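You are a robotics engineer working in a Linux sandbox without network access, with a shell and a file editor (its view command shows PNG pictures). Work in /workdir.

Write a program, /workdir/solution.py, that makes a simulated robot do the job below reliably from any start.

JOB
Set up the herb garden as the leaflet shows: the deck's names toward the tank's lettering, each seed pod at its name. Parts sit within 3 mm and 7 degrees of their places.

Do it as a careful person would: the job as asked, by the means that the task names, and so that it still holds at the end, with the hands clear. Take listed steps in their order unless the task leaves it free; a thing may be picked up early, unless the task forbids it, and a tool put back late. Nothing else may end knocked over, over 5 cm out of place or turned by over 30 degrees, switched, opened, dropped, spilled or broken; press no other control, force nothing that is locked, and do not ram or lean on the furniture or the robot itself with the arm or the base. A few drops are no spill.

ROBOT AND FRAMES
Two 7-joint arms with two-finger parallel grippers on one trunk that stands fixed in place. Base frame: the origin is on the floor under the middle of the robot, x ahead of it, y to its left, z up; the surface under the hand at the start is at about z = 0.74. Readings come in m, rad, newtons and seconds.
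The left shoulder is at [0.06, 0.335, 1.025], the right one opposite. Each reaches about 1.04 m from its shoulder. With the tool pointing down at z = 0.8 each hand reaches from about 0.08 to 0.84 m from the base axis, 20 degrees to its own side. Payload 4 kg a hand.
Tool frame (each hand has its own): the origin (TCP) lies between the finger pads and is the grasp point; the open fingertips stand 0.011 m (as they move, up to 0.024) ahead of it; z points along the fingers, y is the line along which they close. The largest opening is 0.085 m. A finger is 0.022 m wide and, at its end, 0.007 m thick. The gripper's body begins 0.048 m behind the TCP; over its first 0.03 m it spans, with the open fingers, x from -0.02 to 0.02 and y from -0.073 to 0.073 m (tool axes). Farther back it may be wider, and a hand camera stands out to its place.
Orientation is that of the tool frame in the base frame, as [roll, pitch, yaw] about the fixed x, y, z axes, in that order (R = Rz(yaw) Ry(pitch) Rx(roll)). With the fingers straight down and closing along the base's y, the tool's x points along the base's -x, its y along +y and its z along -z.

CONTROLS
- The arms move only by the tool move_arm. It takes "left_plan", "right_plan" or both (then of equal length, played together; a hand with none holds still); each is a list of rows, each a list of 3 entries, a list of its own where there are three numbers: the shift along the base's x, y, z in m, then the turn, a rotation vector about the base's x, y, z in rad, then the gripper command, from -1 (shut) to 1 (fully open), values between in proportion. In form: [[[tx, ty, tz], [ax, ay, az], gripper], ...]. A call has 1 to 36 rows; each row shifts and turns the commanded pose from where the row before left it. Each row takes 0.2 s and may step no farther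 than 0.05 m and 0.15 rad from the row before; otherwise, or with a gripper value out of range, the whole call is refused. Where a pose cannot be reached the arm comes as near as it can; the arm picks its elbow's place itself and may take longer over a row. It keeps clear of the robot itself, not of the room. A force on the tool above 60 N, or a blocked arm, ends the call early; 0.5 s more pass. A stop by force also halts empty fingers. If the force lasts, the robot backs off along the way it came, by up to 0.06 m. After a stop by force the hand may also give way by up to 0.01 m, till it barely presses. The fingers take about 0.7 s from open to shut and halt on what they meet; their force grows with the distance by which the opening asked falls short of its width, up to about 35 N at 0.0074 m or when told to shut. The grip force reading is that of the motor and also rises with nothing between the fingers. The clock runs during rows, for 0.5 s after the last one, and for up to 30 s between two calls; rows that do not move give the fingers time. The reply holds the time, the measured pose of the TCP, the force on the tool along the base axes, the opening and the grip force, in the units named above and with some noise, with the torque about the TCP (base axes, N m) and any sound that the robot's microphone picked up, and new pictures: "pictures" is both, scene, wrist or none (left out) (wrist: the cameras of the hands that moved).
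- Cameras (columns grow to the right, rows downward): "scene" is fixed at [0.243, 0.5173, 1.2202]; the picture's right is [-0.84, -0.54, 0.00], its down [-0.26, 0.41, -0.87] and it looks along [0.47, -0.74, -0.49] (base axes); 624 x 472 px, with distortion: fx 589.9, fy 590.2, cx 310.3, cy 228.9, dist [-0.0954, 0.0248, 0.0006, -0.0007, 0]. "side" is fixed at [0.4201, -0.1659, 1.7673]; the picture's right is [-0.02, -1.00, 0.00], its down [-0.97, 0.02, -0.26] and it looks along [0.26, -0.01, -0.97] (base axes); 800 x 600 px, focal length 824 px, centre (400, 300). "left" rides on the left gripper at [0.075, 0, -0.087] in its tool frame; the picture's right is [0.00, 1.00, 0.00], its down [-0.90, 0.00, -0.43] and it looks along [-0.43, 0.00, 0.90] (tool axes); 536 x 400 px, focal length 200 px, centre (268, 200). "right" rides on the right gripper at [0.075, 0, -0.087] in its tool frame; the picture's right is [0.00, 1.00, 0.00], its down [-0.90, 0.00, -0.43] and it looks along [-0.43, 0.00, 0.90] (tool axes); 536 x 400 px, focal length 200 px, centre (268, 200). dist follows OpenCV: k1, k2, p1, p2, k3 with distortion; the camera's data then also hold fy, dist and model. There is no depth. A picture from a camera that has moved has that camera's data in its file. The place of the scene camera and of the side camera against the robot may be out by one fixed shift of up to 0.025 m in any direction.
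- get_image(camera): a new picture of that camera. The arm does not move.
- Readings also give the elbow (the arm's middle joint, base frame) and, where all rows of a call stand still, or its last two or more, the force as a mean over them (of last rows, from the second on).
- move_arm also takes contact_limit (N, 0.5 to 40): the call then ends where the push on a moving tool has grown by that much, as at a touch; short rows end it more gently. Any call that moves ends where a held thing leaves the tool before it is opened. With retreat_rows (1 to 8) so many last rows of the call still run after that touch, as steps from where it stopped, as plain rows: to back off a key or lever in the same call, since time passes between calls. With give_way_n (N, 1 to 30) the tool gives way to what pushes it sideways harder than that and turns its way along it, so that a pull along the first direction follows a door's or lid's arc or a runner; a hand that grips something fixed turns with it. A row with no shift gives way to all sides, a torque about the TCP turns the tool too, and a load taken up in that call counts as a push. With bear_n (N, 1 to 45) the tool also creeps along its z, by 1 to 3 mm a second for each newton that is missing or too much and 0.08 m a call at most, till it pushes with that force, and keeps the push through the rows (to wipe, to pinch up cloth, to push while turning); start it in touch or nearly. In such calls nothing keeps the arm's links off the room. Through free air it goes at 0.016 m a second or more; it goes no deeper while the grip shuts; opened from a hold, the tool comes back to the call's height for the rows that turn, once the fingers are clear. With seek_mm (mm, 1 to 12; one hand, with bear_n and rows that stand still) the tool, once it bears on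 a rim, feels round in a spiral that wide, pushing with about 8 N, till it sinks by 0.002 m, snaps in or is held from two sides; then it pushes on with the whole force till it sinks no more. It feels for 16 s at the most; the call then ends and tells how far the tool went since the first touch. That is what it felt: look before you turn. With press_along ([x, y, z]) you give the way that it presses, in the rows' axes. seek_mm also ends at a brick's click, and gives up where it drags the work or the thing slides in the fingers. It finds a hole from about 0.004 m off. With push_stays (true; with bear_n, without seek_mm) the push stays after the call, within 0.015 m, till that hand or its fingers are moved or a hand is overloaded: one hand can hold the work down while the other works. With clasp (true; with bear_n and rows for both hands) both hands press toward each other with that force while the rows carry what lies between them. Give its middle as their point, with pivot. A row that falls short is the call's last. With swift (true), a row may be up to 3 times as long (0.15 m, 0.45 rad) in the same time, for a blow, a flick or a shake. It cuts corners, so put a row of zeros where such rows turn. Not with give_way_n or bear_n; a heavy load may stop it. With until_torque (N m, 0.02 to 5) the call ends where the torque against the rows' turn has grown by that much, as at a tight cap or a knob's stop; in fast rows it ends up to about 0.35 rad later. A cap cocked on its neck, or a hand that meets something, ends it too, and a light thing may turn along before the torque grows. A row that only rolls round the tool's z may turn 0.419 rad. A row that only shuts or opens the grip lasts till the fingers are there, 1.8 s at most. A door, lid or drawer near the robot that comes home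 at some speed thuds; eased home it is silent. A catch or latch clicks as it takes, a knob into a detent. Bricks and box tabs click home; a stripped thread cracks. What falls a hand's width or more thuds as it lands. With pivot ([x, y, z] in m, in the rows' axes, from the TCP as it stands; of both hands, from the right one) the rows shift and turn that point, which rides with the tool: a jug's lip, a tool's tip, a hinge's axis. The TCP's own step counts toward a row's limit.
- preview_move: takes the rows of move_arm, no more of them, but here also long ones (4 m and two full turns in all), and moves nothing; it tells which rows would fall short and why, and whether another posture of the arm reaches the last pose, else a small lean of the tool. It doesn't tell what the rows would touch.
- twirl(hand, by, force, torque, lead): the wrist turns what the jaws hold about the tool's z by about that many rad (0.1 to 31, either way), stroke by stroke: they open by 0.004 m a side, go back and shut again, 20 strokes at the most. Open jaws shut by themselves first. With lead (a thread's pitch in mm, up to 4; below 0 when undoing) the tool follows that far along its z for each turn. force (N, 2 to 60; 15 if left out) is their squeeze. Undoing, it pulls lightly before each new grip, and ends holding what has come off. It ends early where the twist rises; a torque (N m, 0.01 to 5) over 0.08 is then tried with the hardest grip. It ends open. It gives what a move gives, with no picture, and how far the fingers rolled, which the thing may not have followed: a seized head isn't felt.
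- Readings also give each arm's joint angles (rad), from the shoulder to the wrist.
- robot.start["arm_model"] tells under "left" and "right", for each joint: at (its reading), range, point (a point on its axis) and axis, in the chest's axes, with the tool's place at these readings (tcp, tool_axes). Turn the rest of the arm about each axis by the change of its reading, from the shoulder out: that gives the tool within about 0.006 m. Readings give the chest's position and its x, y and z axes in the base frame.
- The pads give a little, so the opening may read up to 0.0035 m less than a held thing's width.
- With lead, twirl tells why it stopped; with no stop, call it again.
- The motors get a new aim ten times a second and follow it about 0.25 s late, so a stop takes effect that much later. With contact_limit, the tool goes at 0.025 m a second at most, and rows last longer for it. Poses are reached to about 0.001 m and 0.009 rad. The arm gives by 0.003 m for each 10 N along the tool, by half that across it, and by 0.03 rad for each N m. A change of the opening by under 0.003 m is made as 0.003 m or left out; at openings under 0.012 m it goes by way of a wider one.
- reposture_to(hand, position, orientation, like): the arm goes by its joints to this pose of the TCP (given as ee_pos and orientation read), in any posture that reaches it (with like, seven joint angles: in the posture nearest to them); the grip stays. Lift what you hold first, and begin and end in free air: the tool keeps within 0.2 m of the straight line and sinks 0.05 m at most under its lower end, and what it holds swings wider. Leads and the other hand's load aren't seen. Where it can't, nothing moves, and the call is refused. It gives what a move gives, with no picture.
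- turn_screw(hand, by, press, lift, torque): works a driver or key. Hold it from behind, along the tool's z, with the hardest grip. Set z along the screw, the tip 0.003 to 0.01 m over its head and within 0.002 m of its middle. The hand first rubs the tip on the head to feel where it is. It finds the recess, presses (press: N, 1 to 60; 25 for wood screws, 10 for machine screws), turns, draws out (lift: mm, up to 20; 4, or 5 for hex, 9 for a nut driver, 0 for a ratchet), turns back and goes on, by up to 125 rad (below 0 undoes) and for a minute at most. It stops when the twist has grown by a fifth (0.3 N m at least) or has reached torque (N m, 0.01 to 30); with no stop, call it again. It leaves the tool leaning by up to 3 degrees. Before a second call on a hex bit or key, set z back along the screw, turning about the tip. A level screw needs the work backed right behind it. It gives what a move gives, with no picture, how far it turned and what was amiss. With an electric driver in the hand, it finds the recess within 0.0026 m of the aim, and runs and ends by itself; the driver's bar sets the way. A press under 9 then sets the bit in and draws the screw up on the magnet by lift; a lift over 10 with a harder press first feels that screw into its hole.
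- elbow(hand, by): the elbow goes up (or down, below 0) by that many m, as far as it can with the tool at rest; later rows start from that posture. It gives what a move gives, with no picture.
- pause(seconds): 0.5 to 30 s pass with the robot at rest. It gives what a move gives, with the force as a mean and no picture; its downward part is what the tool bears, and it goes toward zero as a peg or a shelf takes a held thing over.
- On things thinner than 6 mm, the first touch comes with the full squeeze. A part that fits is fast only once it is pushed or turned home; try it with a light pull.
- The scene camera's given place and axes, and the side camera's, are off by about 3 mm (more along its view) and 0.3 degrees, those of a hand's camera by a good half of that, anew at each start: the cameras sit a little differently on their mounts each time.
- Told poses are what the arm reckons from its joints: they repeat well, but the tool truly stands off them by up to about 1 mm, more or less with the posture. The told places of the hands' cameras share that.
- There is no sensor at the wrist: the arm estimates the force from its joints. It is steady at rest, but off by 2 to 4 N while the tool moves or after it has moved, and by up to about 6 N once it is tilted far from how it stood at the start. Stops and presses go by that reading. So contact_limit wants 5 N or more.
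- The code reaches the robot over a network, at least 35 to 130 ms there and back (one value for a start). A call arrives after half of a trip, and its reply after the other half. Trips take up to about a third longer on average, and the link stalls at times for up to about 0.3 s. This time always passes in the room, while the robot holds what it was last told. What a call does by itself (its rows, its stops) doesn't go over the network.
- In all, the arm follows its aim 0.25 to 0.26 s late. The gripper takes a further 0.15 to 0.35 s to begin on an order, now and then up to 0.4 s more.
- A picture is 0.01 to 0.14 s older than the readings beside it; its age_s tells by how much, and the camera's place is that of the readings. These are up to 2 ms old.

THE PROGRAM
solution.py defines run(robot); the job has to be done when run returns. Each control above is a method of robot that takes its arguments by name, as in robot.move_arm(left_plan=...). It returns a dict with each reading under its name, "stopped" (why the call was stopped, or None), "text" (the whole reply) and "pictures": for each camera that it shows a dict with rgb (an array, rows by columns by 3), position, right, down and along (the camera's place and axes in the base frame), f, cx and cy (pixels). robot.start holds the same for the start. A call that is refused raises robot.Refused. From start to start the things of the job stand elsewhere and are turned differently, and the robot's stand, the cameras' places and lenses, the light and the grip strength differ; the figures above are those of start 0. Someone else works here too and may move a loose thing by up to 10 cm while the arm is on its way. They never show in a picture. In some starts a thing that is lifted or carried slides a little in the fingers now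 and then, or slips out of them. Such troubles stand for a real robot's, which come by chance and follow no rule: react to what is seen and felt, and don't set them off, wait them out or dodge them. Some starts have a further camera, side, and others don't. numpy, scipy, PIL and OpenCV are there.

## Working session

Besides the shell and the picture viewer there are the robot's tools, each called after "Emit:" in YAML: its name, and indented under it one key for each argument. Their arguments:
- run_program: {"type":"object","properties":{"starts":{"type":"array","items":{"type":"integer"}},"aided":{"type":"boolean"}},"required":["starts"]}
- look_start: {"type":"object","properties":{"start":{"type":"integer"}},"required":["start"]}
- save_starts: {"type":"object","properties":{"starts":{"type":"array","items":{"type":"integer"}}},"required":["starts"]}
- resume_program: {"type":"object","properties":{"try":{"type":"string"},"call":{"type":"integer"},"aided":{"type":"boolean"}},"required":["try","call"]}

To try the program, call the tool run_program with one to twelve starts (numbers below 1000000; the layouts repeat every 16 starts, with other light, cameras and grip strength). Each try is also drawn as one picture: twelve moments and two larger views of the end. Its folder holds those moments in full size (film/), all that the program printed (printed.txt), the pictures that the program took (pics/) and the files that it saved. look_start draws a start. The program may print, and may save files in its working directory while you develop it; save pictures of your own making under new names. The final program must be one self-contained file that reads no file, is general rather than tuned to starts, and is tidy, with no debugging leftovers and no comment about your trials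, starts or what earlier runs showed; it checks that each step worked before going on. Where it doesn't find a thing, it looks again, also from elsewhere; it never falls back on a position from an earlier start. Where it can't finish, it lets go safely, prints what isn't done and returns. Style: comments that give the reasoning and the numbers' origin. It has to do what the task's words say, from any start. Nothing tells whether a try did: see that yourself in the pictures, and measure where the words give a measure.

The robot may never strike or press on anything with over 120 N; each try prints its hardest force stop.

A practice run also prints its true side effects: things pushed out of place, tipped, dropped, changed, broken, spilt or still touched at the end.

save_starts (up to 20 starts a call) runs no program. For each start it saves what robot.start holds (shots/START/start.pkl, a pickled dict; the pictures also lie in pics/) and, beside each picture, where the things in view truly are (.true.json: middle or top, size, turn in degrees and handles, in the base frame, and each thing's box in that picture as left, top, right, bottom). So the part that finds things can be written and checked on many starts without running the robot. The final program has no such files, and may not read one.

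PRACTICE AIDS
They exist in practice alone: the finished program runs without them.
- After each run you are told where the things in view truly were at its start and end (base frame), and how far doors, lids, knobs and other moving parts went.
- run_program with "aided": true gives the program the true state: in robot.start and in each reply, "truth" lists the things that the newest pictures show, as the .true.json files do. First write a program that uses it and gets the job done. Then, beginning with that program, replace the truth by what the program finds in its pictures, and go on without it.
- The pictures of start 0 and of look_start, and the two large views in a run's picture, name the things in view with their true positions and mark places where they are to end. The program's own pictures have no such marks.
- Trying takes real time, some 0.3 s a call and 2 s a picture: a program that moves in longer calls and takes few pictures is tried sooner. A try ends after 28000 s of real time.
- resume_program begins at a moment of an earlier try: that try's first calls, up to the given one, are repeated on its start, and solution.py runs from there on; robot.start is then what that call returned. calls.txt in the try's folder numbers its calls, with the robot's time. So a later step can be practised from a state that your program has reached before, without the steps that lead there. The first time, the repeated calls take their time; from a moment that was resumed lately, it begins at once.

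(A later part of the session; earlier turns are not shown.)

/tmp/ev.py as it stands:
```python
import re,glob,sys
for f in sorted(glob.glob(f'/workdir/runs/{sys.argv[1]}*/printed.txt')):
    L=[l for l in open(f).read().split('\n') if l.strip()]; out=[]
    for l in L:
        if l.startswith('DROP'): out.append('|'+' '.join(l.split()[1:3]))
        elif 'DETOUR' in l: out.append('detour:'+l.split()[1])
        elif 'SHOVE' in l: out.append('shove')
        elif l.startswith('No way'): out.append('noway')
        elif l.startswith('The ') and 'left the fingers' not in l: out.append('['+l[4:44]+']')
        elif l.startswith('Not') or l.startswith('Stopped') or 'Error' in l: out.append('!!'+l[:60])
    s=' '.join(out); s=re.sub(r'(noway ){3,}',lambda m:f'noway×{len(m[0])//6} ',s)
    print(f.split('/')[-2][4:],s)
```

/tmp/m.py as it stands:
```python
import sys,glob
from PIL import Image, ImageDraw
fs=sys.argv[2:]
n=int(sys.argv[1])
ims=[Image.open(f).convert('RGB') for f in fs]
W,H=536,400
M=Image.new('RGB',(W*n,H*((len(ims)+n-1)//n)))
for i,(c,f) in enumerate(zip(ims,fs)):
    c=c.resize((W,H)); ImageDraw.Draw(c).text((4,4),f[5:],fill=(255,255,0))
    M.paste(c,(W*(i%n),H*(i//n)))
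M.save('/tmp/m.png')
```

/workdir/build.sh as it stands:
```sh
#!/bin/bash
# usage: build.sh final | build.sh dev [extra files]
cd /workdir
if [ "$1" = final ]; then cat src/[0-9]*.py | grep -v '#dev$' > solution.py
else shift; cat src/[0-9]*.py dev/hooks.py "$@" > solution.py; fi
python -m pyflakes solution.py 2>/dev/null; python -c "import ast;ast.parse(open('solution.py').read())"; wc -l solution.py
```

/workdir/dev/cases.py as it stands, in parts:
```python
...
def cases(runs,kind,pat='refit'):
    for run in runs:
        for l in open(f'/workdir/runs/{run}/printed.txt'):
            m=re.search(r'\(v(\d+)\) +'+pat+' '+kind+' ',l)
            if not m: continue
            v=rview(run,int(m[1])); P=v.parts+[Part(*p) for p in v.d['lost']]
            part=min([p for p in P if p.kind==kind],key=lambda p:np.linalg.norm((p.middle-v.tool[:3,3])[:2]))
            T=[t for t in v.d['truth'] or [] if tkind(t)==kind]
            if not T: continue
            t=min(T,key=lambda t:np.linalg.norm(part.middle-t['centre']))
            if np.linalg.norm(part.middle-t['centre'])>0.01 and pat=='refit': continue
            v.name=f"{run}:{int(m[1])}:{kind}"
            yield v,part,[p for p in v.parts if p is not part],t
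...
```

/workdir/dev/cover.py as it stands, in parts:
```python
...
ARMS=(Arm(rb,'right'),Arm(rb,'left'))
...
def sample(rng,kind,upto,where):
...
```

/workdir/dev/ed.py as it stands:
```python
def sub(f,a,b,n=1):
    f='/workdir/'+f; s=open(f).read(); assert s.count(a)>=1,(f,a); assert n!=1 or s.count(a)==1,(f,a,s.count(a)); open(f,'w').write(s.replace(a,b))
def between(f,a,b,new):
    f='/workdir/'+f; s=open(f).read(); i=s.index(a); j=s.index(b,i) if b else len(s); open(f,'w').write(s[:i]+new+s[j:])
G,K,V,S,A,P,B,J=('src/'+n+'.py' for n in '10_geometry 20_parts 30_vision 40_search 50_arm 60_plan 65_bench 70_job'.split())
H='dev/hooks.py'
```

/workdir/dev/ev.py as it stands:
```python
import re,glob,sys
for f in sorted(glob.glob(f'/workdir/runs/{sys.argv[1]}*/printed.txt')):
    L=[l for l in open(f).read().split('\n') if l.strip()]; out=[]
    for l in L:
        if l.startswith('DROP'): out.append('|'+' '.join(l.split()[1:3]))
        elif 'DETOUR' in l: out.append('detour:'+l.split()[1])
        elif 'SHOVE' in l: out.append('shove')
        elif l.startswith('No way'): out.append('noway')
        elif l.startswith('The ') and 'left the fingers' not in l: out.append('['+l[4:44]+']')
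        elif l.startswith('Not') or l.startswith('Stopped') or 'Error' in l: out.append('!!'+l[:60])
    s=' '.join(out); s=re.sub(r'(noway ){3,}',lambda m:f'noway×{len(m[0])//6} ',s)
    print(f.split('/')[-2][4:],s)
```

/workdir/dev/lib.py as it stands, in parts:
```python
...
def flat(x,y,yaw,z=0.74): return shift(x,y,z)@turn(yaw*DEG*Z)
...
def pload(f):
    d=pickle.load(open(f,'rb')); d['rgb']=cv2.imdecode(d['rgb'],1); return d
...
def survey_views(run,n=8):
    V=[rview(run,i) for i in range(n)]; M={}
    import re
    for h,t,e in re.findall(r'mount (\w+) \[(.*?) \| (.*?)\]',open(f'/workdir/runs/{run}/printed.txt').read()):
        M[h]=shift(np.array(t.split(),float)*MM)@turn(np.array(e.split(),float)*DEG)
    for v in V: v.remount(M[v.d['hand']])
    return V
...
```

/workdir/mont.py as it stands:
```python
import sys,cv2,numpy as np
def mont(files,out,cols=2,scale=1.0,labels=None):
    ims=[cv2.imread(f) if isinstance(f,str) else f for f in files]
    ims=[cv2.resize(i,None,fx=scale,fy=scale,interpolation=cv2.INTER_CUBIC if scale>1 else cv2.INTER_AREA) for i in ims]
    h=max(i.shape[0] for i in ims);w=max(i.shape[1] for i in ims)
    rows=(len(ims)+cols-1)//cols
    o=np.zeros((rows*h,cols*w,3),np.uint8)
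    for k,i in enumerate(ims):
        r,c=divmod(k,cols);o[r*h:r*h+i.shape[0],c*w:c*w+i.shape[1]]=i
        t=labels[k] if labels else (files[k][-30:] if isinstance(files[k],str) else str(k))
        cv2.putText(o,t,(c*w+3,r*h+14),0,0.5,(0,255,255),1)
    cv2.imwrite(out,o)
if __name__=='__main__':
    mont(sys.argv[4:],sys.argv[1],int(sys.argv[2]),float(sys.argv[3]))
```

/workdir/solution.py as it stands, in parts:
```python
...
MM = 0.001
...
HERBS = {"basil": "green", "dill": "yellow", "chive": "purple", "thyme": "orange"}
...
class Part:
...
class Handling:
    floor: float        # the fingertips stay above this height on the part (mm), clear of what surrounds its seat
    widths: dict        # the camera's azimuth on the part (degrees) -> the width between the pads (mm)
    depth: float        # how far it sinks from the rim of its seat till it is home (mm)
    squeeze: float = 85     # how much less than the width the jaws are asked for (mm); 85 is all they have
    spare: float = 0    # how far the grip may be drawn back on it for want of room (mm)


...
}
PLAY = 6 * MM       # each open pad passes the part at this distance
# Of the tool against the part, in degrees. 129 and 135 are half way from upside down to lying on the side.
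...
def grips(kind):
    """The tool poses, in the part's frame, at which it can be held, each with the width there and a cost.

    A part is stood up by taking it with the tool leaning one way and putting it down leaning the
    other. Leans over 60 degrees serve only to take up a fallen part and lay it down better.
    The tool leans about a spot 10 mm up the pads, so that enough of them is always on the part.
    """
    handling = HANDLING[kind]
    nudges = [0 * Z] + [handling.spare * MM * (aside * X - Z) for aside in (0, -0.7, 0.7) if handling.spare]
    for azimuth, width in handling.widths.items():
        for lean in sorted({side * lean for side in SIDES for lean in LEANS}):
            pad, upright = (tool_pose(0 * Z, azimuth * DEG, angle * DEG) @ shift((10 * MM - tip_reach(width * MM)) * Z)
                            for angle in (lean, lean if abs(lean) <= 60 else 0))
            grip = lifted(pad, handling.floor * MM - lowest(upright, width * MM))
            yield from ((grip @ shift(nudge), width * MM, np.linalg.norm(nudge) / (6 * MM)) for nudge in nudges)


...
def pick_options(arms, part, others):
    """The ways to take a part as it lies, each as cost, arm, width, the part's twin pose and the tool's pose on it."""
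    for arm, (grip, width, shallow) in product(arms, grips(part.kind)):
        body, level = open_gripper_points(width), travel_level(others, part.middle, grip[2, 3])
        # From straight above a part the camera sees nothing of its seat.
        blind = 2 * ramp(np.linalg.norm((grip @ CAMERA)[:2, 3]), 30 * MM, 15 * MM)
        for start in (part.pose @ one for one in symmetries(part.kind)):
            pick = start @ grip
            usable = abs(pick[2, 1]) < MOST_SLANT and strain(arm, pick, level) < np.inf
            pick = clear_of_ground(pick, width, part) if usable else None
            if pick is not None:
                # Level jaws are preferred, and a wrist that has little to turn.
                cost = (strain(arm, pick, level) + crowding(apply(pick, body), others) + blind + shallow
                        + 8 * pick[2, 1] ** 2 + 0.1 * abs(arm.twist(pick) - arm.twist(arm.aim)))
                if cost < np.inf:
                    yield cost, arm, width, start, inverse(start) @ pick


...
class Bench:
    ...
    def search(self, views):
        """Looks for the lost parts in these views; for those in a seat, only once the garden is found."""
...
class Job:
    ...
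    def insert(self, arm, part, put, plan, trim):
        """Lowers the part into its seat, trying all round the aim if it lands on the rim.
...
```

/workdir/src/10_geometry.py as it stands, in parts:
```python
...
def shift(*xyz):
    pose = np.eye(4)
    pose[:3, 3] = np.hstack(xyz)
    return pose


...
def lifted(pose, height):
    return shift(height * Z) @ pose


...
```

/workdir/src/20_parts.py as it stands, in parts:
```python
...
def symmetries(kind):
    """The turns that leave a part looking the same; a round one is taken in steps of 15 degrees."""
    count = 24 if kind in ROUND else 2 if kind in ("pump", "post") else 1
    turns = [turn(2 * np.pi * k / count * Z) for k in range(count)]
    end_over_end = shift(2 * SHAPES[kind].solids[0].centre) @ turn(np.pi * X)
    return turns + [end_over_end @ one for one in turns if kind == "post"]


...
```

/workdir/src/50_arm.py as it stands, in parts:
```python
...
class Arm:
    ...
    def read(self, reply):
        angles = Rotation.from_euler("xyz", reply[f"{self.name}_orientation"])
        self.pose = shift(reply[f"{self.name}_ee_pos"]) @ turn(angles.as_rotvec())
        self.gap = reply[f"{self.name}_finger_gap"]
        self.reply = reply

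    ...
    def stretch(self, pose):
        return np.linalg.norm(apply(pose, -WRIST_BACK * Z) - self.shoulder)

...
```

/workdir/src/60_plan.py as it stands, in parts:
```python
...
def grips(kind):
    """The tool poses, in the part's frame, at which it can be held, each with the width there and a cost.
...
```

Emit:
run_program:
  starts: [607,608,609,610,611,612,613,614]
  aided: true

```text
start 607: the program ran to its end; ended at 1327 s after 785 calls; force stops 0; side effects: none; picture: runs/045_start607/film.png
truly, at the start (base frame, m): garden tank middle [0.686, -0.142, 0.77], turned -88.0 degrees; water pump middle [0.519, 0.108, 0.763], turned -57.0 degrees; planting deck middle [0.49, -0.14, 0.754], turned -88.0 degrees; grow basket middle [0.678, 0.047, 0.759], turned -82.0 degrees; basil pod middle [0.461, -0.409, 0.764], turned -112.0 degrees; grow dome middle [0.621, -0.359, 0.758], turned -77.0 degrees; grow basket middle [0.651, 0.113, 0.759], turned -85.0 degrees; dill pod middle [0.555, -0.314, 0.764], turned -76.0 degrees; grow dome middle [0.607, -0.436, 0.758], turned -88.0 degrees; grow basket middle [0.782, 0.048, 0.759], turned -56.0 degrees; chive pod middle [0.585, -0.238, 0.764], turned -91.0 degrees; grow dome middle [0.782, -0.336, 0.758], turned -96.0 degrees; grow basket middle [0.769, 0.115, 0.759], turned -62.0 degrees; thyme pod middle [0.507, -0.394, 0.764], turned -79.0 degrees; grow dome middle [0.715, -0.434, 0.758], turned -55.0 degrees; lamp post middle [0.592, 0.104, 0.747], turned 2.0 degrees
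truly, at the end (base frame, m): garden tank middle [0.686, -0.142, 0.77], turned -88.0 degrees; water pump middle [0.673, -0.143, 0.767], turned -88.0 degrees; planting deck middle [0.673, -0.142, 0.807], turned -88.0 degrees; grow basket middle [0.681, -0.181, 0.795], turned -138.0 degrees; basil pod middle [0.675, -0.043, 0.804], turned -80.0 degrees; grow dome middle [0.681, -0.182, 0.822], turned -60.0 degrees; grow basket middle [0.677, -0.103, 0.795], turned -67.0 degrees; dill pod middle [0.678, -0.103, 0.804], turned -58.0 degrees; grow dome middle [0.683, -0.24, 0.822], turned -70.0 degrees; grow basket middle [0.675, -0.044, 0.795], turned -26.0 degrees; chive pod middle [0.681, -0.181, 0.804], turned -25.0 degrees; grow dome middle [0.675, -0.043, 0.822], turned -64.0 degrees; grow basket middle [0.682, -0.24, 0.795], turned -59.0 degrees; thyme pod middle [0.682, -0.24, 0.804], turned -62.0 degrees; grow dome middle [0.676, -0.103, 0.822], turned -22.0 degrees; lamp post middle [0.741, -0.14, 0.845], turned 92.0 degrees
ue True
 search hood m0.90 n496 seated [740.6 -139.7 901.0 | 2.6 -0.1 -87.4]
The garden is set up.

start 608: the program ran to its end; ended at 993 s after 631 calls; force stops 0; side effects: none; picture: runs/045_start608/film.png
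truly, at the start (base frame, m): garden tank middle [0.684, -0.155, 0.77], turned -85.0 degrees; water pump middle [0.481, 0.062, 0.763], turned -77.0 degrees; planting deck middle [0.499, -0.147, 0.754], turned -89.0 degrees; grow basket middle [0.68, 0.055, 0.759], turned -83.0 degrees; basil pod middle [0.495, -0.423, 0.764], turned -103.0 degrees; grow dome middle [0.612, -0.353, 0.758], turned -82.0 degrees; grow basket middle [0.681, 0.135, 0.759], turned -99.0 degrees; dill pod middle [0.557, -0.324, 0.764], turned -77.0 degrees; grow dome middle [0.631, -0.43, 0.758], turned -94.0 degrees; grow basket middle [0.75, 0.058, 0.759], turned -72.0 degrees; chive pod middle [0.471, -0.355, 0.764], turned -91.0 degrees; grow dome middle [0.699, -0.35, 0.758], turned -92.0 degrees; grow basket middle [0.76, 0.138, 0.759], turned -110.0 degrees; thyme pod middle [0.549, -0.423, 0.764], turned -100.0 degrees; grow dome middle [0.815, -0.422, 0.758], turned -57.0 degrees; lamp post middle [0.594, 0.099, 0.747], turned 9.0 degrees
truly, at the end (base frame, m): garden tank middle [0.684, -0.155, 0.77], turned -85.0 degrees; water pump middle [0.671, -0.156, 0.767], turned -85.0 degrees; planting deck middle [0.671, -0.156, 0.807], turned -85.0 degrees; grow basket middle [0.686, -0.254, 0.795], turned 35.0 degrees; basil pod middle [0.67, -0.058, 0.804], turned -67.0 degrees; grow dome middle [0.687, -0.253, 0.822], turned -77.0 degrees; grow basket middle [0.682, -0.195, 0.795], turned -65.0 degrees; dill pod middle [0.674, -0.116, 0.804], turned -58.0 degrees; grow dome middle [0.681, -0.195, 0.822], turned -74.0 degrees; grow basket middle [0.673, -0.115, 0.795], turned -99.0 degrees; chive pod middle [0.681, -0.196, 0.804], turned -67.0 degrees; grow dome middle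 [0.674, -0.115, 0.822], turned -71.0 degrees; grow basket middle [0.669, -0.057, 0.795], turned -136.0 degrees; thyme pod middle [0.687, -0.254, 0.804], turned -81.0 degrees; grow dome middle [0.669, -0.057, 0.822], turned -21.0 degrees; lamp post middle [0.738, -0.15, 0.845], turned -85.0 degrees
ue True
 search hood m0.91 n510 seated [738.0 -150.1 901.0 | 2.4 -0.1 -84.8]
The garden is set up.

start 609: the program ran to its end; ended at 1553 s after 840 calls; force stops 0; side effects: none; picture: runs/045_start609/film.png
truly, at the start (base frame, m): garden tank middle [0.71, -0.172, 0.77], turned -77.0 degrees; water pump middle [0.474, 0.069, 0.763], turned -70.0 degrees; planting deck middle [0.497, -0.164, 0.754], turned -86.0 degrees; grow basket middle [0.654, 0.032, 0.759], turned -73.0 degrees; basil pod middle [0.563, -0.444, 0.764], turned -111.0 degrees; grow dome middle [0.597, -0.363, 0.758], turned -93.0 degrees; grow basket middle [0.672, 0.116, 0.759], turned -77.0 degrees; dill pod middle [0.653, -0.372, 0.764], turned -65.0 degrees; grow dome middle [0.64, -0.435, 0.758], turned -70.0 degrees; grow basket middle [0.811, 0.065, 0.759], turned -118.0 degrees; chive pod middle [0.47, -0.335, 0.764], turned -97.0 degrees; grow dome middle [0.778, -0.364, 0.758], turned -105.0 degrees; grow basket middle [0.718, 0.052, 0.759], turned -112.0 degrees; thyme pod middle [0.542, -0.37, 0.764], turned -87.0 degrees; grow dome middle [0.71, -0.371, 0.758], turned -82.0 degrees; lamp post middle [0.582, 0.087, 0.747], turned 12.0 degrees
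truly, at the end (base frame, m): garden tank middle [0.71, -0.172, 0.77], turned -77.0 degrees; water pump middle [0.697, -0.175, 0.767], turned -77.0 degrees; planting deck middle [0.697, -0.175, 0.807], turned -78.0 degrees; grow basket middle [0.711, -0.214, 0.795], turned -45.0 degrees; basil pod middle [0.682, -0.079, 0.804], turned -81.0 degrees; grow dome middle [0.711, -0.214, 0.822], turned -80.0 degrees; grow basket middle [0.695, -0.135, 0.795], turned -51.0 degrees; dill pod middle [0.695, -0.134, 0.804], turned -11.0 degrees; grow dome middle [0.695, -0.134, 0.822], turned -43.0 degrees; grow basket middle [0.724, -0.271, 0.795], turned -78.0 degrees; chive pod middle [0.712, -0.215, 0.804], turned -82.0 degrees; grow dome middle [0.724, -0.272, 0.822], turned 162.0 degrees; grow basket middle [0.682, -0.079, 0.795], turned -112.0 degrees; thyme pod middle [0.724, -0.27, 0.804], turned -1.0 degrees; grow dome middle [0.682, -0.079, 0.822], turned -21.0 degrees; lamp post middle [0.763, -0.16, 0.845], turned 103.0 degrees
ue True
 search hood m0.93 n507 seated [762.9 -161.0 901.0 | 2.4 -0.4 -77.3]
The garden is set up.

start 610: the program ran to its end; ended at 1080 s after 460 calls; force stops 0; side effects: none; picture: runs/045_start610/film.png
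truly, at the start (base frame, m): garden tank middle [0.698, -0.124, 0.77], turned -88.0 degrees; water pump middle [0.538, 0.049, 0.763], turned -111.0 degrees; planting deck middle [0.527, -0.14, 0.754], turned -93.0 degrees; grow basket middle [0.666, 0.053, 0.759], turned -113.0 degrees; basil pod middle [0.529, -0.459, 0.764], turned -69.0 degrees; grow dome middle [0.606, -0.337, 0.758], turned -61.0 degrees; grow basket middle [0.67, 0.149, 0.759], turned -64.0 degrees; dill pod middle [0.533, -0.337, 0.764], turned -85.0 degrees; grow dome middle [0.611, -0.447, 0.758], turned -100.0 degrees; grow basket middle [0.784, 0.053, 0.759], turned -72.0 degrees; chive pod middle [0.484, -0.338, 0.764], turned -73.0 degrees; grow dome middle [0.683, -0.354, 0.758], turned -118.0 degrees; grow basket middle [0.817, 0.123, 0.759], turned -126.0 degrees; thyme pod middle [0.547, -0.388, 0.764], turned -97.0 degrees; grow dome middle [0.764, -0.47, 0.758], turned -97.0 degrees; lamp post middle [0.61, 0.111, 0.747], turned 4.0 degrees
truly, at the end (base frame, m): garden tank middle [0.698, -0.124, 0.77], turned -88.0 degrees; water pump middle [0.685, -0.124, 0.767], turned -87.0 degrees; planting deck middle [0.685, -0.124, 0.807], turned -88.0 degrees; grow basket middle [0.696, -0.221, 0.795], turned -128.0 degrees; basil pod middle [0.689, -0.027, 0.804], turned -48.0 degrees; grow dome middle [0.606, -0.337, 0.758], turned -61.0 degrees; grow basket middle [0.693, -0.163, 0.795], turned -18.0 degrees; dill pod middle [0.689, -0.084, 0.804], turned -39.0 degrees; grow dome middle [0.611, -0.447, 0.758], turned -100.0 degrees; grow basket middle [0.689, -0.084, 0.795], turned -132.0 degrees; chive pod middle [0.62, -0.182, 0.751], turned -7.0 degrees; grow dome middle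 [0.683, -0.354, 0.758], turned -118.0 degrees; grow basket middle [0.688, -0.027, 0.795], turned -170.0 degrees; thyme pod middle [0.547, -0.388, 0.764], turned -97.0 degrees; grow dome middle [0.764, -0.47, 0.758], turned -97.0 degrees; lamp post middle [0.61, 0.111, 0.747], turned 4.0 degrees
yaw -172.7/-7 tilt 90.0/87 z 0.736>
Not in place: chive, thyme, dome, dome, dome, dome, post, hood

start 611: the program ran to its end; ended at 1063 s after 590 calls; force stops 0; side effects: none; picture: runs/045_start611/film.png
truly, at the start (base frame, m): garden tank middle [0.722, -0.164, 0.77], turned -93.0 degrees; water pump middle [0.531, 0.071, 0.763], turned -79.0 degrees; planting deck middle [0.562, -0.138, 0.754], turned -85.0 degrees; grow basket middle [0.668, 0.042, 0.759], turned -80.0 degrees; basil pod middle [0.46, -0.431, 0.764], turned -96.0 degrees; grow dome middle [0.626, -0.365, 0.758], turned -78.0 degrees; grow basket middle [0.66, 0.132, 0.759], turned -98.0 degrees; dill pod middle [0.565, -0.341, 0.764], turned -92.0 degrees; grow dome middle [0.616, -0.453, 0.758], turned -74.0 degrees; grow basket middle [0.762, 0.059, 0.759], turned -85.0 degrees; chive pod middle [0.511, -0.343, 0.764], turned -125.0 degrees; grow dome middle [0.77, -0.375, 0.758], turned -83.0 degrees; grow basket middle [0.777, 0.121, 0.759], turned -120.0 degrees; thyme pod middle [0.552, -0.398, 0.764], turned -102.0 degrees; grow dome middle [0.698, -0.399, 0.758], turned -104.0 degrees; lamp post middle [0.594, 0.127, 0.747], turned -11.0 degrees
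truly, at the end (base frame, m): garden tank middle [0.722, -0.164, 0.77], turned -93.0 degrees; water pump middle [0.709, -0.163, 0.767], turned -93.0 degrees; planting deck middle [0.709, -0.163, 0.807], turned -93.0 degrees; grow basket middle [0.709, -0.261, 0.795], turned -82.0 degrees; basil pod middle [0.721, -0.067, 0.804], turned -69.0 degrees; grow dome middle [0.709, -0.261, 0.822], turned -66.0 degrees; grow basket middle [0.712, -0.204, 0.795], turned -63.0 degrees; dill pod middle [0.718, -0.124, 0.804], turned -66.0 degrees; grow dome middle [0.712, -0.203, 0.822], turned -47.0 degrees; grow basket middle [0.718, -0.124, 0.795], turned -44.0 degrees; chive pod middle [0.712, -0.203, 0.804], turned -118.0 degrees; grow dome middle [0.721, -0.067, 0.822], turned -56.0 degrees; grow basket middle [0.721, -0.066, 0.795], turned -138.0 degrees; thyme pod middle [0.709, -0.261, 0.804], turned -92.0 degrees; grow dome middle [0.718, -0.124, 0.822], turned -77.0 degrees; lamp post middle [0.737, 0.001, 0.747], turned 76.0 degrees
search post m0.80 n93  <[-0.3 -0.5 -0. ] yaw 76.7/76 tilt 90.0/90 z 0.74>
Not in place: post, hood

start 612: the program ran to its end; ended at 1254 s after 700 calls; force stops 0; side effects: none; picture: runs/045_start612/film.png
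truly, at the start (base frame, m): garden tank middle [0.713, -0.16, 0.77], turned -92.0 degrees; water pump middle [0.52, 0.098, 0.763], turned -82.0 degrees; planting deck middle [0.525, -0.141, 0.754], turned -95.0 degrees; grow basket middle [0.642, 0.029, 0.759], turned -82.0 degrees; basil pod middle [0.55, -0.476, 0.764], turned -121.0 degrees; grow dome middle [0.612, -0.356, 0.758], turned -104.0 degrees; grow basket middle [0.675, 0.101, 0.759], turned -105.0 degrees; dill pod middle [0.528, -0.339, 0.764], turned -90.0 degrees; grow dome middle [0.768, -0.443, 0.758], turned -80.0 degrees; grow basket middle [0.725, 0.028, 0.759], turned -103.0 degrees; chive pod middle [0.455, -0.364, 0.764], turned -100.0 degrees; grow dome middle [0.783, -0.36, 0.758], turned -96.0 degrees; grow basket middle [0.835, 0.106, 0.759], turned -81.0 degrees; thyme pod middle [0.64, -0.436, 0.764], turned -61.0 degrees; grow dome middle [0.709, -0.364, 0.758], turned -94.0 degrees; lamp post middle [0.575, 0.11, 0.747], turned 8.0 degrees
truly, at the end (base frame, m): garden tank middle [0.713, -0.16, 0.77], turned -92.0 degrees; water pump middle [0.701, -0.16, 0.767], turned -91.0 degrees; planting deck middle [0.7, -0.161, 0.807], turned -92.0 degrees; grow basket middle [0.704, -0.259, 0.795], turned -84.0 degrees; basil pod middle [0.709, -0.062, 0.804], turned -93.0 degrees; grow dome middle [0.704, -0.259, 0.822], turned -90.0 degrees; grow basket middle [0.705, -0.2, 0.795], turned -75.0 degrees; dill pod middle [0.708, -0.121, 0.804], turned -74.0 degrees; grow dome middle [0.707, -0.121, 0.822], turned -37.0 degrees; grow basket middle [0.707, -0.121, 0.795], turned -90.0 degrees; chive pod middle [0.705, -0.201, 0.804], turned -86.0 degrees; grow dome middle [0.709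, -0.063, 0.822], turned -36.0 degrees; grow basket middle [0.709, -0.062, 0.795], turned -126.0 degrees; thyme pod middle [0.704, -0.258, 0.804], turned -48.0 degrees; grow dome middle [0.704, -0.2, 0.822], turned -80.0 degrees; lamp post middle [0.499, 0.181, 0.751], turned 88.0 degrees
) search post m0.97 n88  <[ 0.3 1. -0. ] yaw 40.7/88 tilt 90.0/90 z 0.74>
Not in place: post, hood

start 613: the program ran to its end; ended at 1143 s after 762 calls; force stops 0; side effects: none; picture: runs/045_start613/film.png
truly, at the start (base frame, m): garden tank middle [0.7, -0.168, 0.77], turned -97.0 degrees; water pump middle [0.466, 0.05, 0.763], turned -64.0 degrees; planting deck middle [0.5, -0.175, 0.754], turned -86.0 degrees; grow basket middle [0.647, 0.045, 0.759], turned -79.0 degrees; basil pod middle [0.466, -0.412, 0.764], turned -88.0 degrees; grow dome middle [0.61, -0.373, 0.758], turned -88.0 degrees; grow basket middle [0.797, 0.07, 0.759], turned -62.0 degrees; dill pod middle [0.54, -0.343, 0.764], turned -80.0 degrees; grow dome middle [0.578, -0.471, 0.758], turned -83.0 degrees; grow basket middle [0.714, 0.064, 0.759], turned -87.0 degrees; chive pod middle [0.439, -0.355, 0.764], turned -106.0 degrees; grow dome middle [0.773, -0.369, 0.758], turned -87.0 degrees; grow basket middle [0.646, 0.127, 0.759], turned -123.0 degrees; thyme pod middle [0.509, -0.437, 0.764], turned -90.0 degrees; grow dome middle [0.66, -0.445, 0.758], turned -83.0 degrees; lamp post middle [0.53, 0.088, 0.747], turned 7.0 degrees
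truly, at the end (base frame, m): garden tank middle [0.7, -0.168, 0.77], turned -97.0 degrees; water pump middle [0.687, -0.166, 0.767], turned -97.0 degrees; planting deck middle [0.688, -0.166, 0.807], turned -97.0 degrees; grow basket middle [0.689, -0.206, 0.795], turned -137.0 degrees; basil pod middle [0.705, -0.07, 0.804], turned -49.0 degrees; grow dome middle [0.689, -0.206, 0.822], turned -65.0 degrees; grow basket middle [0.706, -0.07, 0.795], turned -122.0 degrees; dill pod middle [0.698, -0.127, 0.804], turned -57.0 degrees; grow dome middle [0.68, -0.264, 0.822], turned -60.0 degrees; grow basket middle [0.698, -0.126, 0.795], turned -64.0 degrees; chive pod middle [0.689, -0.206, 0.804], turned -87.0 degrees; grow dome middle [0.706, -0.07, 0.822], turned -80.0 degrees; grow basket middle [0.68, -0.263, 0.795], turned -146.0 degrees; thyme pod middle [0.681, -0.263, 0.804], turned -69.0 degrees; grow dome middle [0.698, -0.127, 0.822], turned -46.0 degrees; lamp post middle [0.755, -0.175, 0.845], turned 83.0 degrees
rue True
 search hood m0.93 n516 seated [754.7 -174.1 901.0 | 2.2 0.3 -97.3]
The garden is set up.

start 614: the program ran to its end; ended at 2561 s after 1471 calls; force stops 0; side effects: none; picture: runs/045_start614/film.png
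truly, at the start (base frame, m): garden tank middle [0.72, -0.154, 0.77], turned -121.0 degrees; water pump middle [0.462, 0.066, 0.763], turned -111.0 degrees; planting deck middle [0.498, -0.145, 0.754], turned -90.0 degrees; grow basket middle [0.634, 0.035, 0.759], turned -89.0 degrees; basil pod middle [0.551, -0.467, 0.764], turned -97.0 degrees; grow dome middle [0.614, -0.36, 0.758], turned -109.0 degrees; grow basket middle [0.652, 0.094, 0.759], turned -77.0 degrees; dill pod middle [0.555, -0.347, 0.764], turned -89.0 degrees; grow dome middle [0.639, -0.464, 0.758], turned -96.0 degrees; grow basket middle [0.78, 0.036, 0.759], turned -66.0 degrees; chive pod middle [0.46, -0.375, 0.764], turned -110.0 degrees; grow dome middle [0.698, -0.363, 0.758], turned -90.0 degrees; grow basket middle [0.721, 0.113, 0.759], turned -108.0 degrees; thyme pod middle [0.552, -0.392, 0.764], turned -105.0 degrees; grow dome middle [0.779, -0.424, 0.758], turned -102.0 degrees; lamp post middle [0.562, 0.144, 0.747], turned 9.0 degrees
truly, at the end (base frame, m): garden tank middle [0.72, -0.154, 0.77], turned -121.0 degrees; water pump middle [0.709, -0.147, 0.767], turned -121.0 degrees; planting deck middle [0.709, -0.147, 0.807], turned -121.0 degrees; grow basket middle [0.665, -0.235, 0.795], turned 157.0 degrees; basil pod middle [0.765, -0.066, 0.804], turned -68.0 degrees; grow dome middle [0.694, -0.185, 0.822], turned -95.0 degrees; grow basket middle [0.695, -0.184, 0.795], turned -76.0 degrees; dill pod middle [0.736, -0.115, 0.804], turned -88.0 degrees; grow dome middle [0.736, -0.115, 0.822], turned -97.0 degrees; grow basket middle [0.765, -0.066, 0.795], turned -52.0 degrees; chive pod middle [0.695, -0.185, 0.804], turned -94.0 degrees; grow dome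 middle [0.665, -0.235, 0.822], turned 26.0 degrees; grow basket middle [0.736, -0.116, 0.795], turned -106.0 degrees; thyme pod middle [0.665, -0.235, 0.804], turned -89.0 degrees; grow dome middle [0.766, -0.066, 0.822], turned -102.0 degrees; lamp post middle [0.768, -0.183, 0.845], turned 59.0 degrees
v364)  (v365) search hood m0.00 n0  [0.0 0.0 0.0 | 0.0 0.0 0.0]
Not found: hood
Not in place: hood
```

```bash
cd /workdir; python3 dev/ev.py 045
```

```text
start607 |deck descent |basket travel |post travel noway noway shove noway shove noway shove noway shove noway shove noway shove noway shove noway shove |hood travel [garden is set up.]
start608 |pump descent |deck travel |basket travel detour:basket |hood travel [garden is set up.]
start609 |deck travel |basket travel detour:basket |thyme travel detour:thyme |dome travel [dome: it isn't between the fingers.] noway noway shove noway shove detour:dome detour:dome |hood travel [garden is set up.]
start610 |chive travel noway noway shove noway shove noway shove noway shove noway shove noway shove noway shove noway shove noway shove !!Not in place: chive, thyme, dome, dome, dome, dome, post, ho
start611 |post travel noway noway shove noway×8 !!Not in place: post, hood
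start612 |post travel detour:post detour:post detour:post detour:post detour:post detour:post detour:post detour:post detour:post !!Not in place: post, hood
start613 |deck travel [basket: it isn't between the fingers.] |basket travel detour:basket [dome: the jaws didn't close on it as the] |hood travel [garden is set up.]
start614 |deck travel |basket travel |dome travel detour:dome |post travel |hood travel noway×10 !!Not found: hood !!Not in place: hood
```

```bash
cd /workdir/runs; p(){ grep -v '^ *$' 045_start$1/printed.txt | sed 's/ *(v[0-9]*)//g' | cut -c1-165 | grep -v "deck m" | grep -A$3 "DROP $2"; echo; }; p 610 chive 14; p 611 post 8; p 612 post 16; p 614 hood 8; python3 /tmp/m.py 2 $(ls 045_start610/pics/*.png | tail -1) $(ls 045_start611/pics/*.png | tail -1) $(ls 045_start612/pics/*.png | tail -1) $(ls 045_start614/film/*.png | tail -1)
```

```text
DROP chive travel 5 9
The chive: it left the fingers.
 SETBACK <[-127.6 -151.5  12.9] yaw 60.0/-20 tilt 0.0/87 z 0.737>
  home 0.00 free 0.14 False False
 search chive m0.92 n58  <[0.8 0.8 0.5] yaw -175.0/-20 tilt 90.0/87 z 0.737>
No way was found to take the chive to its place.
 search chive m0.78 n78  <[0.7 0.5 0.5] yaw -175.2/-20 tilt 90.0/87 z 0.737>
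No way was found to take the chive to its place.
== SHOVE chive right cost -2.1 [615.7 -209.3 751.5 | 90.0 -0.0 -175.2] az 0 lean 15 tw -26 st 0.487 [-13.5 50.2  0. ][0. 0. 0.] 491.5
 search chive m0.91 n55  <[1. 0.5 0.5] yaw 177.3/-17 tilt 90.0/87 z 0.736>
No way was found to take the chive to its place.
== SHOVE chive right cost 0.9 [616.9 -173.3 751.5 | 90.0 -0.0 177.3] az 30 lean 30 tw 1 st 0.419 [-13.5 50.2  0. ][0. 0. 0.] 555.0
 search chive m0.85 n54  <[0.8 0.9 0.5] yaw 173.7/-20 tilt 90.0/87 z 0.736>
No way was found to take the chive to its place.
== SHOVE chive right cost 0.8 [612.2 -129.9 751.5 | 90.0 0.0 173.7] az 360 lean 30 tw -41 st 0.470 [ 0. -52.  0.][0. 0. 0.] 619.6

DROP post travel 7 19
The post: it left the fingers.
 SETBACK <[-101.8 136.5  -0. ] yaw 169.9/84 tilt 90.0/90 z 0.74>
 search post m0.91 n73  <[-0.1 -0.7 -0. ] yaw 83.5/84 tilt 90.0/90 z 0.74>
No way was found to take the post to its place.
 search post m0.89 n94  <[ 0.9 -0.4 -0. ] yaw 84.5/84 tilt 90.0/90 z 0.74>
No way was found to take the post to its place.
== SHOVE post left cost 3.3 [618.3 -0.7 747.0 | 90.0 0.0 84.5] az 300 lean 15 tw -12 st 0.577 [50.2 13.5 0. ][0. 0. 0.] 714.6
 search post m0.00 n0  <[-737.  -1. -667.] yaw 0.0/76 tilt 0.0/90 z 0.74>

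DROP post travel 7 19
The post: it left the fingers.
 SETBACK <[-45.3 62.  -4. ] yaw -172.6/-34 tilt 90.0/90 z 0.74>
 search post m0.94 n86  <[-0.1 -0.7 0. ] yaw -93.7/-34 tilt 90.0/90 z 0.74>
== post DETOUR left cost 0.9 az 244 lean -5 tw -75 st 0.633 -> az 0 lean -5 tw 26 st 0.475 720.2
 refit post m0.97 n88 [ 1.3 1.6 -0. ][-0.  0. -0.5] <[0.7 1.2 0. ] yaw -99.1/-34 tilt 90.0/90 z 0.74>
 refit post m0.88 n88 [ 0.5 -0.1 -0. ][-0.  0.  0.1] <[ 1.4 1.1 -0. ] yaw -108.2/-34 tilt 90.0/90 z 0.74>
 gap 0.0139 24.8
 search post m0.96 n85  <[ 0.3 0.5 -0. ] yaw 177.4/-90 tilt 90.0/90 z 0.74>
== post DETOUR left cost 0.7 az 0 lean -5 tw 26 st 0.475 -> az 0 lean -5 tw 25 st 0.534 768.8
 refit post m0.92 n88 [ 0.4 -0.1 -0. ][ 0. -0. -0.] <[ 0.6 0.4 -0. ] yaw 176.2/-90 tilt 90.0/90 z 0.74>
 refit post m0.84 n88 [-0.4 -0.6 -0. ][ 0. -0.  0.2] <[ 0.3 0.1 -0. ] yaw 166.2/-90 tilt 90.0/90 z 0.74>
 gap 0.0139 25.2
 search post m0.97 n88  <[ 0.1 0.7 -0. ] yaw -169.9/90 tilt 90.0/90 z 0.74>
== post DETOUR left cost 1.5 az 0 lean 20 tw 25 st 0.395 -> az 0 lean 20 tw 26 st 0.338 827.8
 refit post m0.77 n88 [-0.8 -0.1 -0. ][ 0. -0. -0.2] <[-0.7 0.2 -0. ] yaw -157.5/90 tilt 90.0/90 z 0.74>
 refit post m0.95 n74 [-0. -0.8 -0. ][ 0. -0.  0.6] <[-0.7 0.3 -0. ] yaw -168.9/90 tilt 90.0/90 z 0.74>

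DROP hood travel 9 15
The hood: it left the fingers.
 SETBACK [626.9 -615.6 740.0 | 0.0 -0.0 -178.3]
 search hood m0.00 n0  [0.0 0.0 0.0 | 0.0 0.0 0.0]
 search hood m0.00 n0  [0.0 0.0 0.0 | 0.0 0.0 0.0]
 search hood m0.00 n0  [0.0 0.0 0.0 | 0.0 0.0 0.0]
 search hood m0.00 n0  [0.0 0.0 0.0 | 0.0 0.0 0.0]
No way was found to take the hood to its place.
 search hood m0.00 n0  [0.0 0.0 0.0 | 0.0 0.0 0.0]
```

View /tmp/m.png

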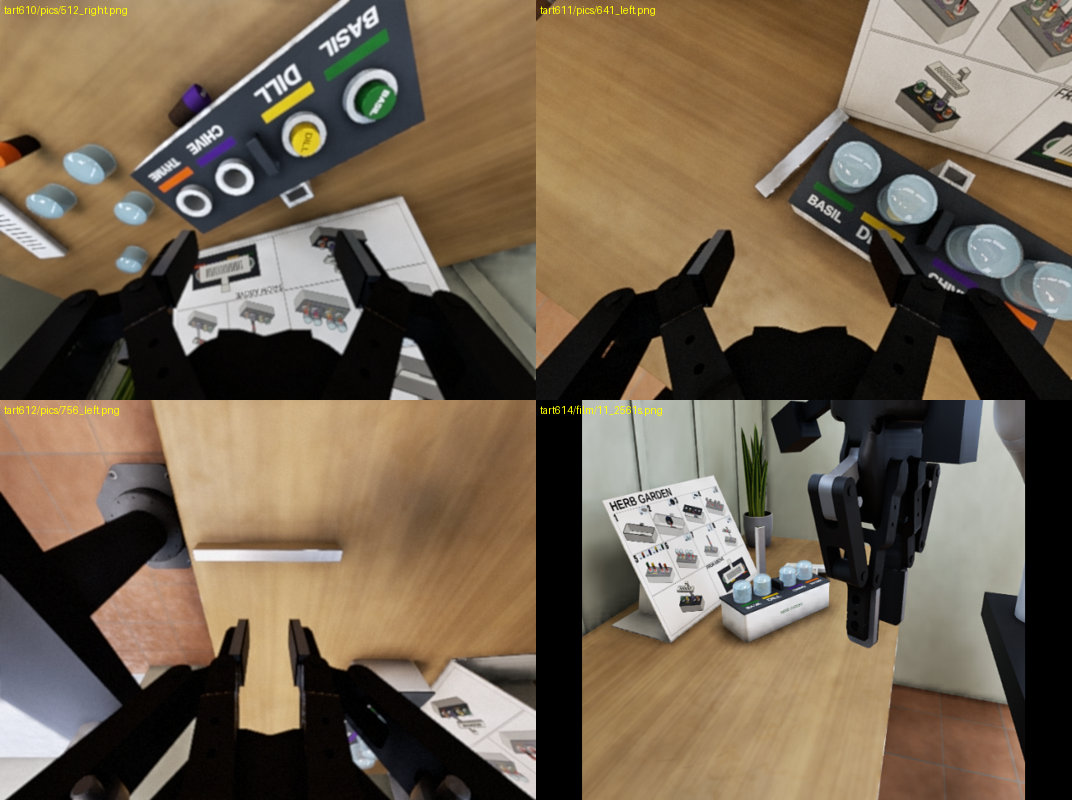

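```bash
cd /workdir/dev; python3 - <<'E'
from cover import *
import lib
run='045_start614'
n=max(int(f[-7:-4]) for f in glob.glob(f'/workdir/runs/{run}/v*.pkl'))
for k in range(n-16,n+1):
    d=pload(f'/workdir/runs/{run}/v{k:03d}.pkl'); T=[t for t in d['truth'] or [] if t['name']=='grow lamp']
    if T and d['hand']=='right': print(k,{a:T[0][a] for a in('centre','yaw','tilt','foot_top_z')}); cv2.imwrite(f'/tmp/h{k}.png',d['rgb'][:,:,::-1]); last=k
# narrow post reach
for x in (0.67,0.69,0.71):
  for yaw in (-100,-90,-80):
    tank=flat(x,-0.16,yaw); goal=tank@shift(0,0.0692,0.025)
    best=min((max(a.stretch(goal@o@g),a.stretch(lifted(goal@o@g,0.07))),a.name) for a in ARMS for g,w,_ in grips('post') for o in symmetries('post')[:2] if w<0.02 and 33<np.degrees(np.arccos(-g[2,2]))<56)
    print(x,yaw,round(best[0],3),best[1],end='; ')
E
python3 /tmp/m.py 3 $(ls /tmp/h[0-9]*.png | head -3)
```

```text
0.67 -100 0.647 right; 0.67 -90 0.691 right; 0.67 -80 0.684 left; 0.69 -100 0.667 right; 0.69 -90 0.71 right; 0.69 -80 0.702 left; 0.71 -100 0.686 right; 0.71 -90 0.73 right; 0.71 -80 0.721 left; ls: cannot access '/tmp/h[0-9]*.png': No such file or directory
Traceback (most recent call last):
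AttributeError: '_idat' object has no attribute 'fileno'

During handling of the above exception, another exception occurred:

Traceback (most recent call last):
  File "/tmp/m.py", line 11, in <module>
    M.save('/tmp/m.png')
    ~~~~~~^^^^^^^^^^^^^^
ValueError: cannot write empty image
```

View /tmp/m.png

```bash
cd /workdir/dev; grep -n -A5 "DROP hood" ../runs/045_start614/printed.txt | cut -c1-130; python3 - <<'E'
from lib import *
import re
run='045_start614'
t=open(f'/workdir/runs/{run}/printed.txt').read(); t=t[t.index('DROP hood'):]
ks=[int(x) for x in re.findall(r'\(v(\d+)\)',t)][:14]
for k in ks:
    d=pload(f'/workdir/runs/{run}/v{k:03d}.pkl'); T=[t for t in d['truth'] or [] if 'lamp' in t['name'] and 'post' not in t['name']]
    if T: print(k,{a:T[0][a] for a in('centre','yaw','tilt','foot_top_z')})
for i,k in enumerate((ks[0],ks[10],ks[11],ks[12])): cv2.imwrite(f'/tmp/h{i}.png',pload(f'/workdir/runs/{run}/v{k:03d}.pkl')['rgb'][:,:,::-1])
E
python3 /tmp/m.py 2 /tmp/h0.png /tmp/h1.png /tmp/h2.png /tmp/h3.png
```

```text
258:DROP hood travel 9 15
259-The hood: it left the fingers.
260- SETBACK [626.9 -615.6 740.0 | 0.0 -0.0 -178.3]
261-  (v124)  (v125)  (v126) search hood m0.00 n0  [0.0 0.0 0.0 | 0.0 0.0 0.0]
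262-  (v127)  (v128)  (v129) search hood m0.00 n0  [0.0 0.0 0.0 | 0.0 0.0 0.0]
263-  (v130)  (v131)  (v132)  (v133)  (v134)  (v135)  (v136)  (v137) search hood m0.00 n0  [0.0 0.0 0.0 | 0.0 0.0 0.0]
```

View /tmp/m.png

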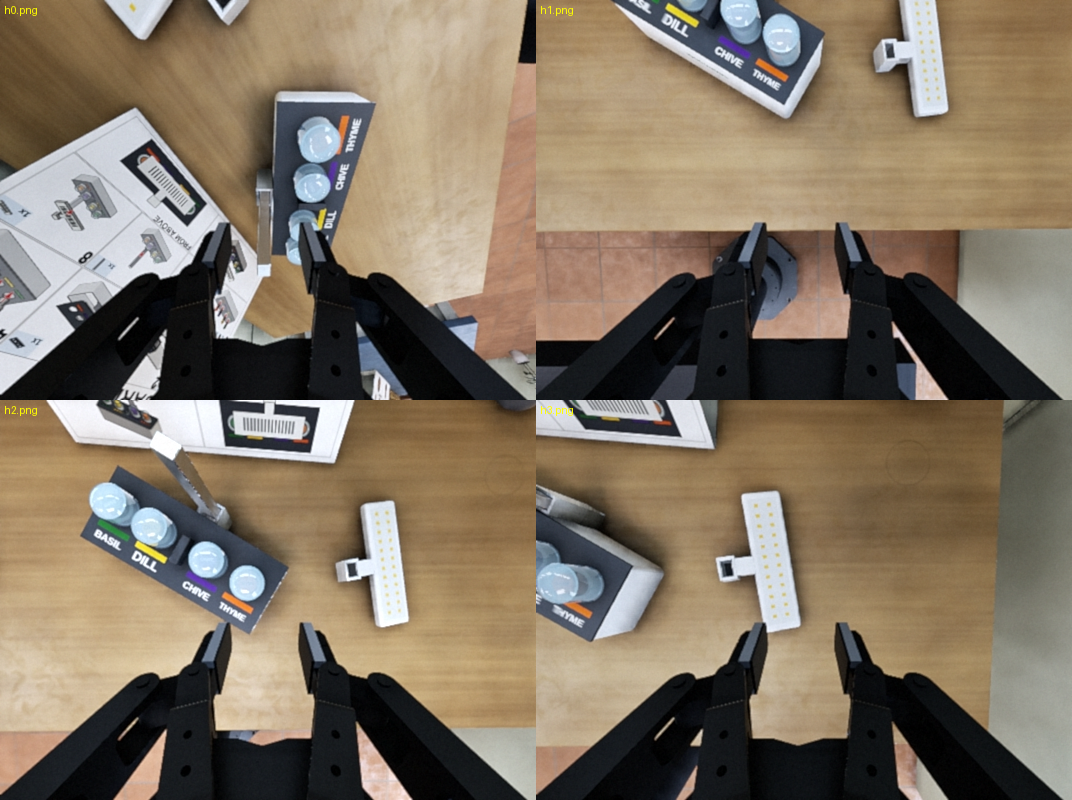

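```bash
cd /workdir; python3 - <<'E'
import sys; sys.path.insert(0,'dev')
from ed import *
between(P,'''    spare: float = 0''','''PLAY = 6''','''    spare: tuple = ()   # for a part fallen against a wall: grips so much nearer its foot and so far drawn back (mm)


HANDLING = {
    "pump": Handling(13, {0: 30, 90: 40}, 8, spare=((0, 10), (7, 10), (-7, 10))),
    "deck": Handling(13, {90: 12, -90: 12}, 7),
    "basket": Handling(27, {0: 37}, 28, spare=((10, 0),)),
    **{herb: Handling(33, {0: 23}, 34, spare=((13, 0),)) for herb in HERBS},
    "dome": Handling(12, {0: 44}, 10, 3, ((8, 0),)),    # a full grip flattens it, and it won't go over the basket
    "post": Handling(65, {90: 22, 0: 14}, 35, spare=((50, 0),)),    # at its middle, its weight doesn't turn it
    "hood": Handling(5, {90: 32, -90: 32}, 24),
}
''')
sub(P,'''    nudges = [0 * Z] + [handling.spare * MM * (aside * X - Z) for aside in (0, -0.7, 0.7) if handling.spare]
''','')
sub(P,'''            yield from ((grip @ shift(nudge), width * MM, np.linalg.norm(nudge) / (6 * MM)) for nudge in nudges)
''','''            yield grip, width * MM, 0
            for lower, back in handling.spare:
                if abs(lean) > 60 or not lower:
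                    yield lifted(grip, -lower * MM) @ shift(-back * MM * Z), width * MM, 2
''')
sub(P,"(grip, width, shallow)","(grip, width, makeshift)")
sub(P,"blind + shallow","blind + makeshift")
E
./build.sh dev; awk 'length>120' solution.py | grep -v "#dev" | head -3 | cut -c1-80
cd dev; cat > e12.py <<'E'
from cover import *
import re
for run,kind in (('045_start610','chive'),('045_start611','post'),('041_start526','pump'),('045_start607','post'),('044_start600','basil')):
    t=open(f'/workdir/runs/{run}/printed.txt').read(); t=t[t.index('No way was found to take the '+kind):]
    k=int(re.search(r'\(v(\d+)\)',t)[1]); d=pload(f'/workdir/runs/{run}/v{k:03d}.pkl')
    P=[Part(*p) for p in d['parts']]; part=[Part(*p) for p in d['lost'] if p[0]==kind][0]
    o=sorted(pick_options(ARMS,part,P),key=lambda o:o[0])
    print(run,kind,len(o),o and round(o[0][0],1))
rng=np.random.default_rng(0); R=[]
for _ in range(100):
    seats,parts,p,k=sample(rng,'pump',1,'tank'); R.append(any(pick_options(ARMS,p,parts)))
print('pump in tank',sum(R))
E
python3 e12.py
```

```text
1890 solution.py
def note(*a): print(re.sub(r'stopped in row (\d+) \(\w+ hand\): the force on the
def tdesc(arm,T): return f"az {azimuth_of(T)/DEG%360:.0f} lean {np.arcsin(T[2,0]
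    return f"<{e*1000} yaw {heading(part.pose[:3,0])/DEG:.1f}/{t['yaw']:.0f} til
045_start610 chive 0 []
045_start611 post 20 3.5
041_start526 pump 8 3.5
045_start607 post 0 []
044_start600 basil 23 5.3
pump in tank 72
```

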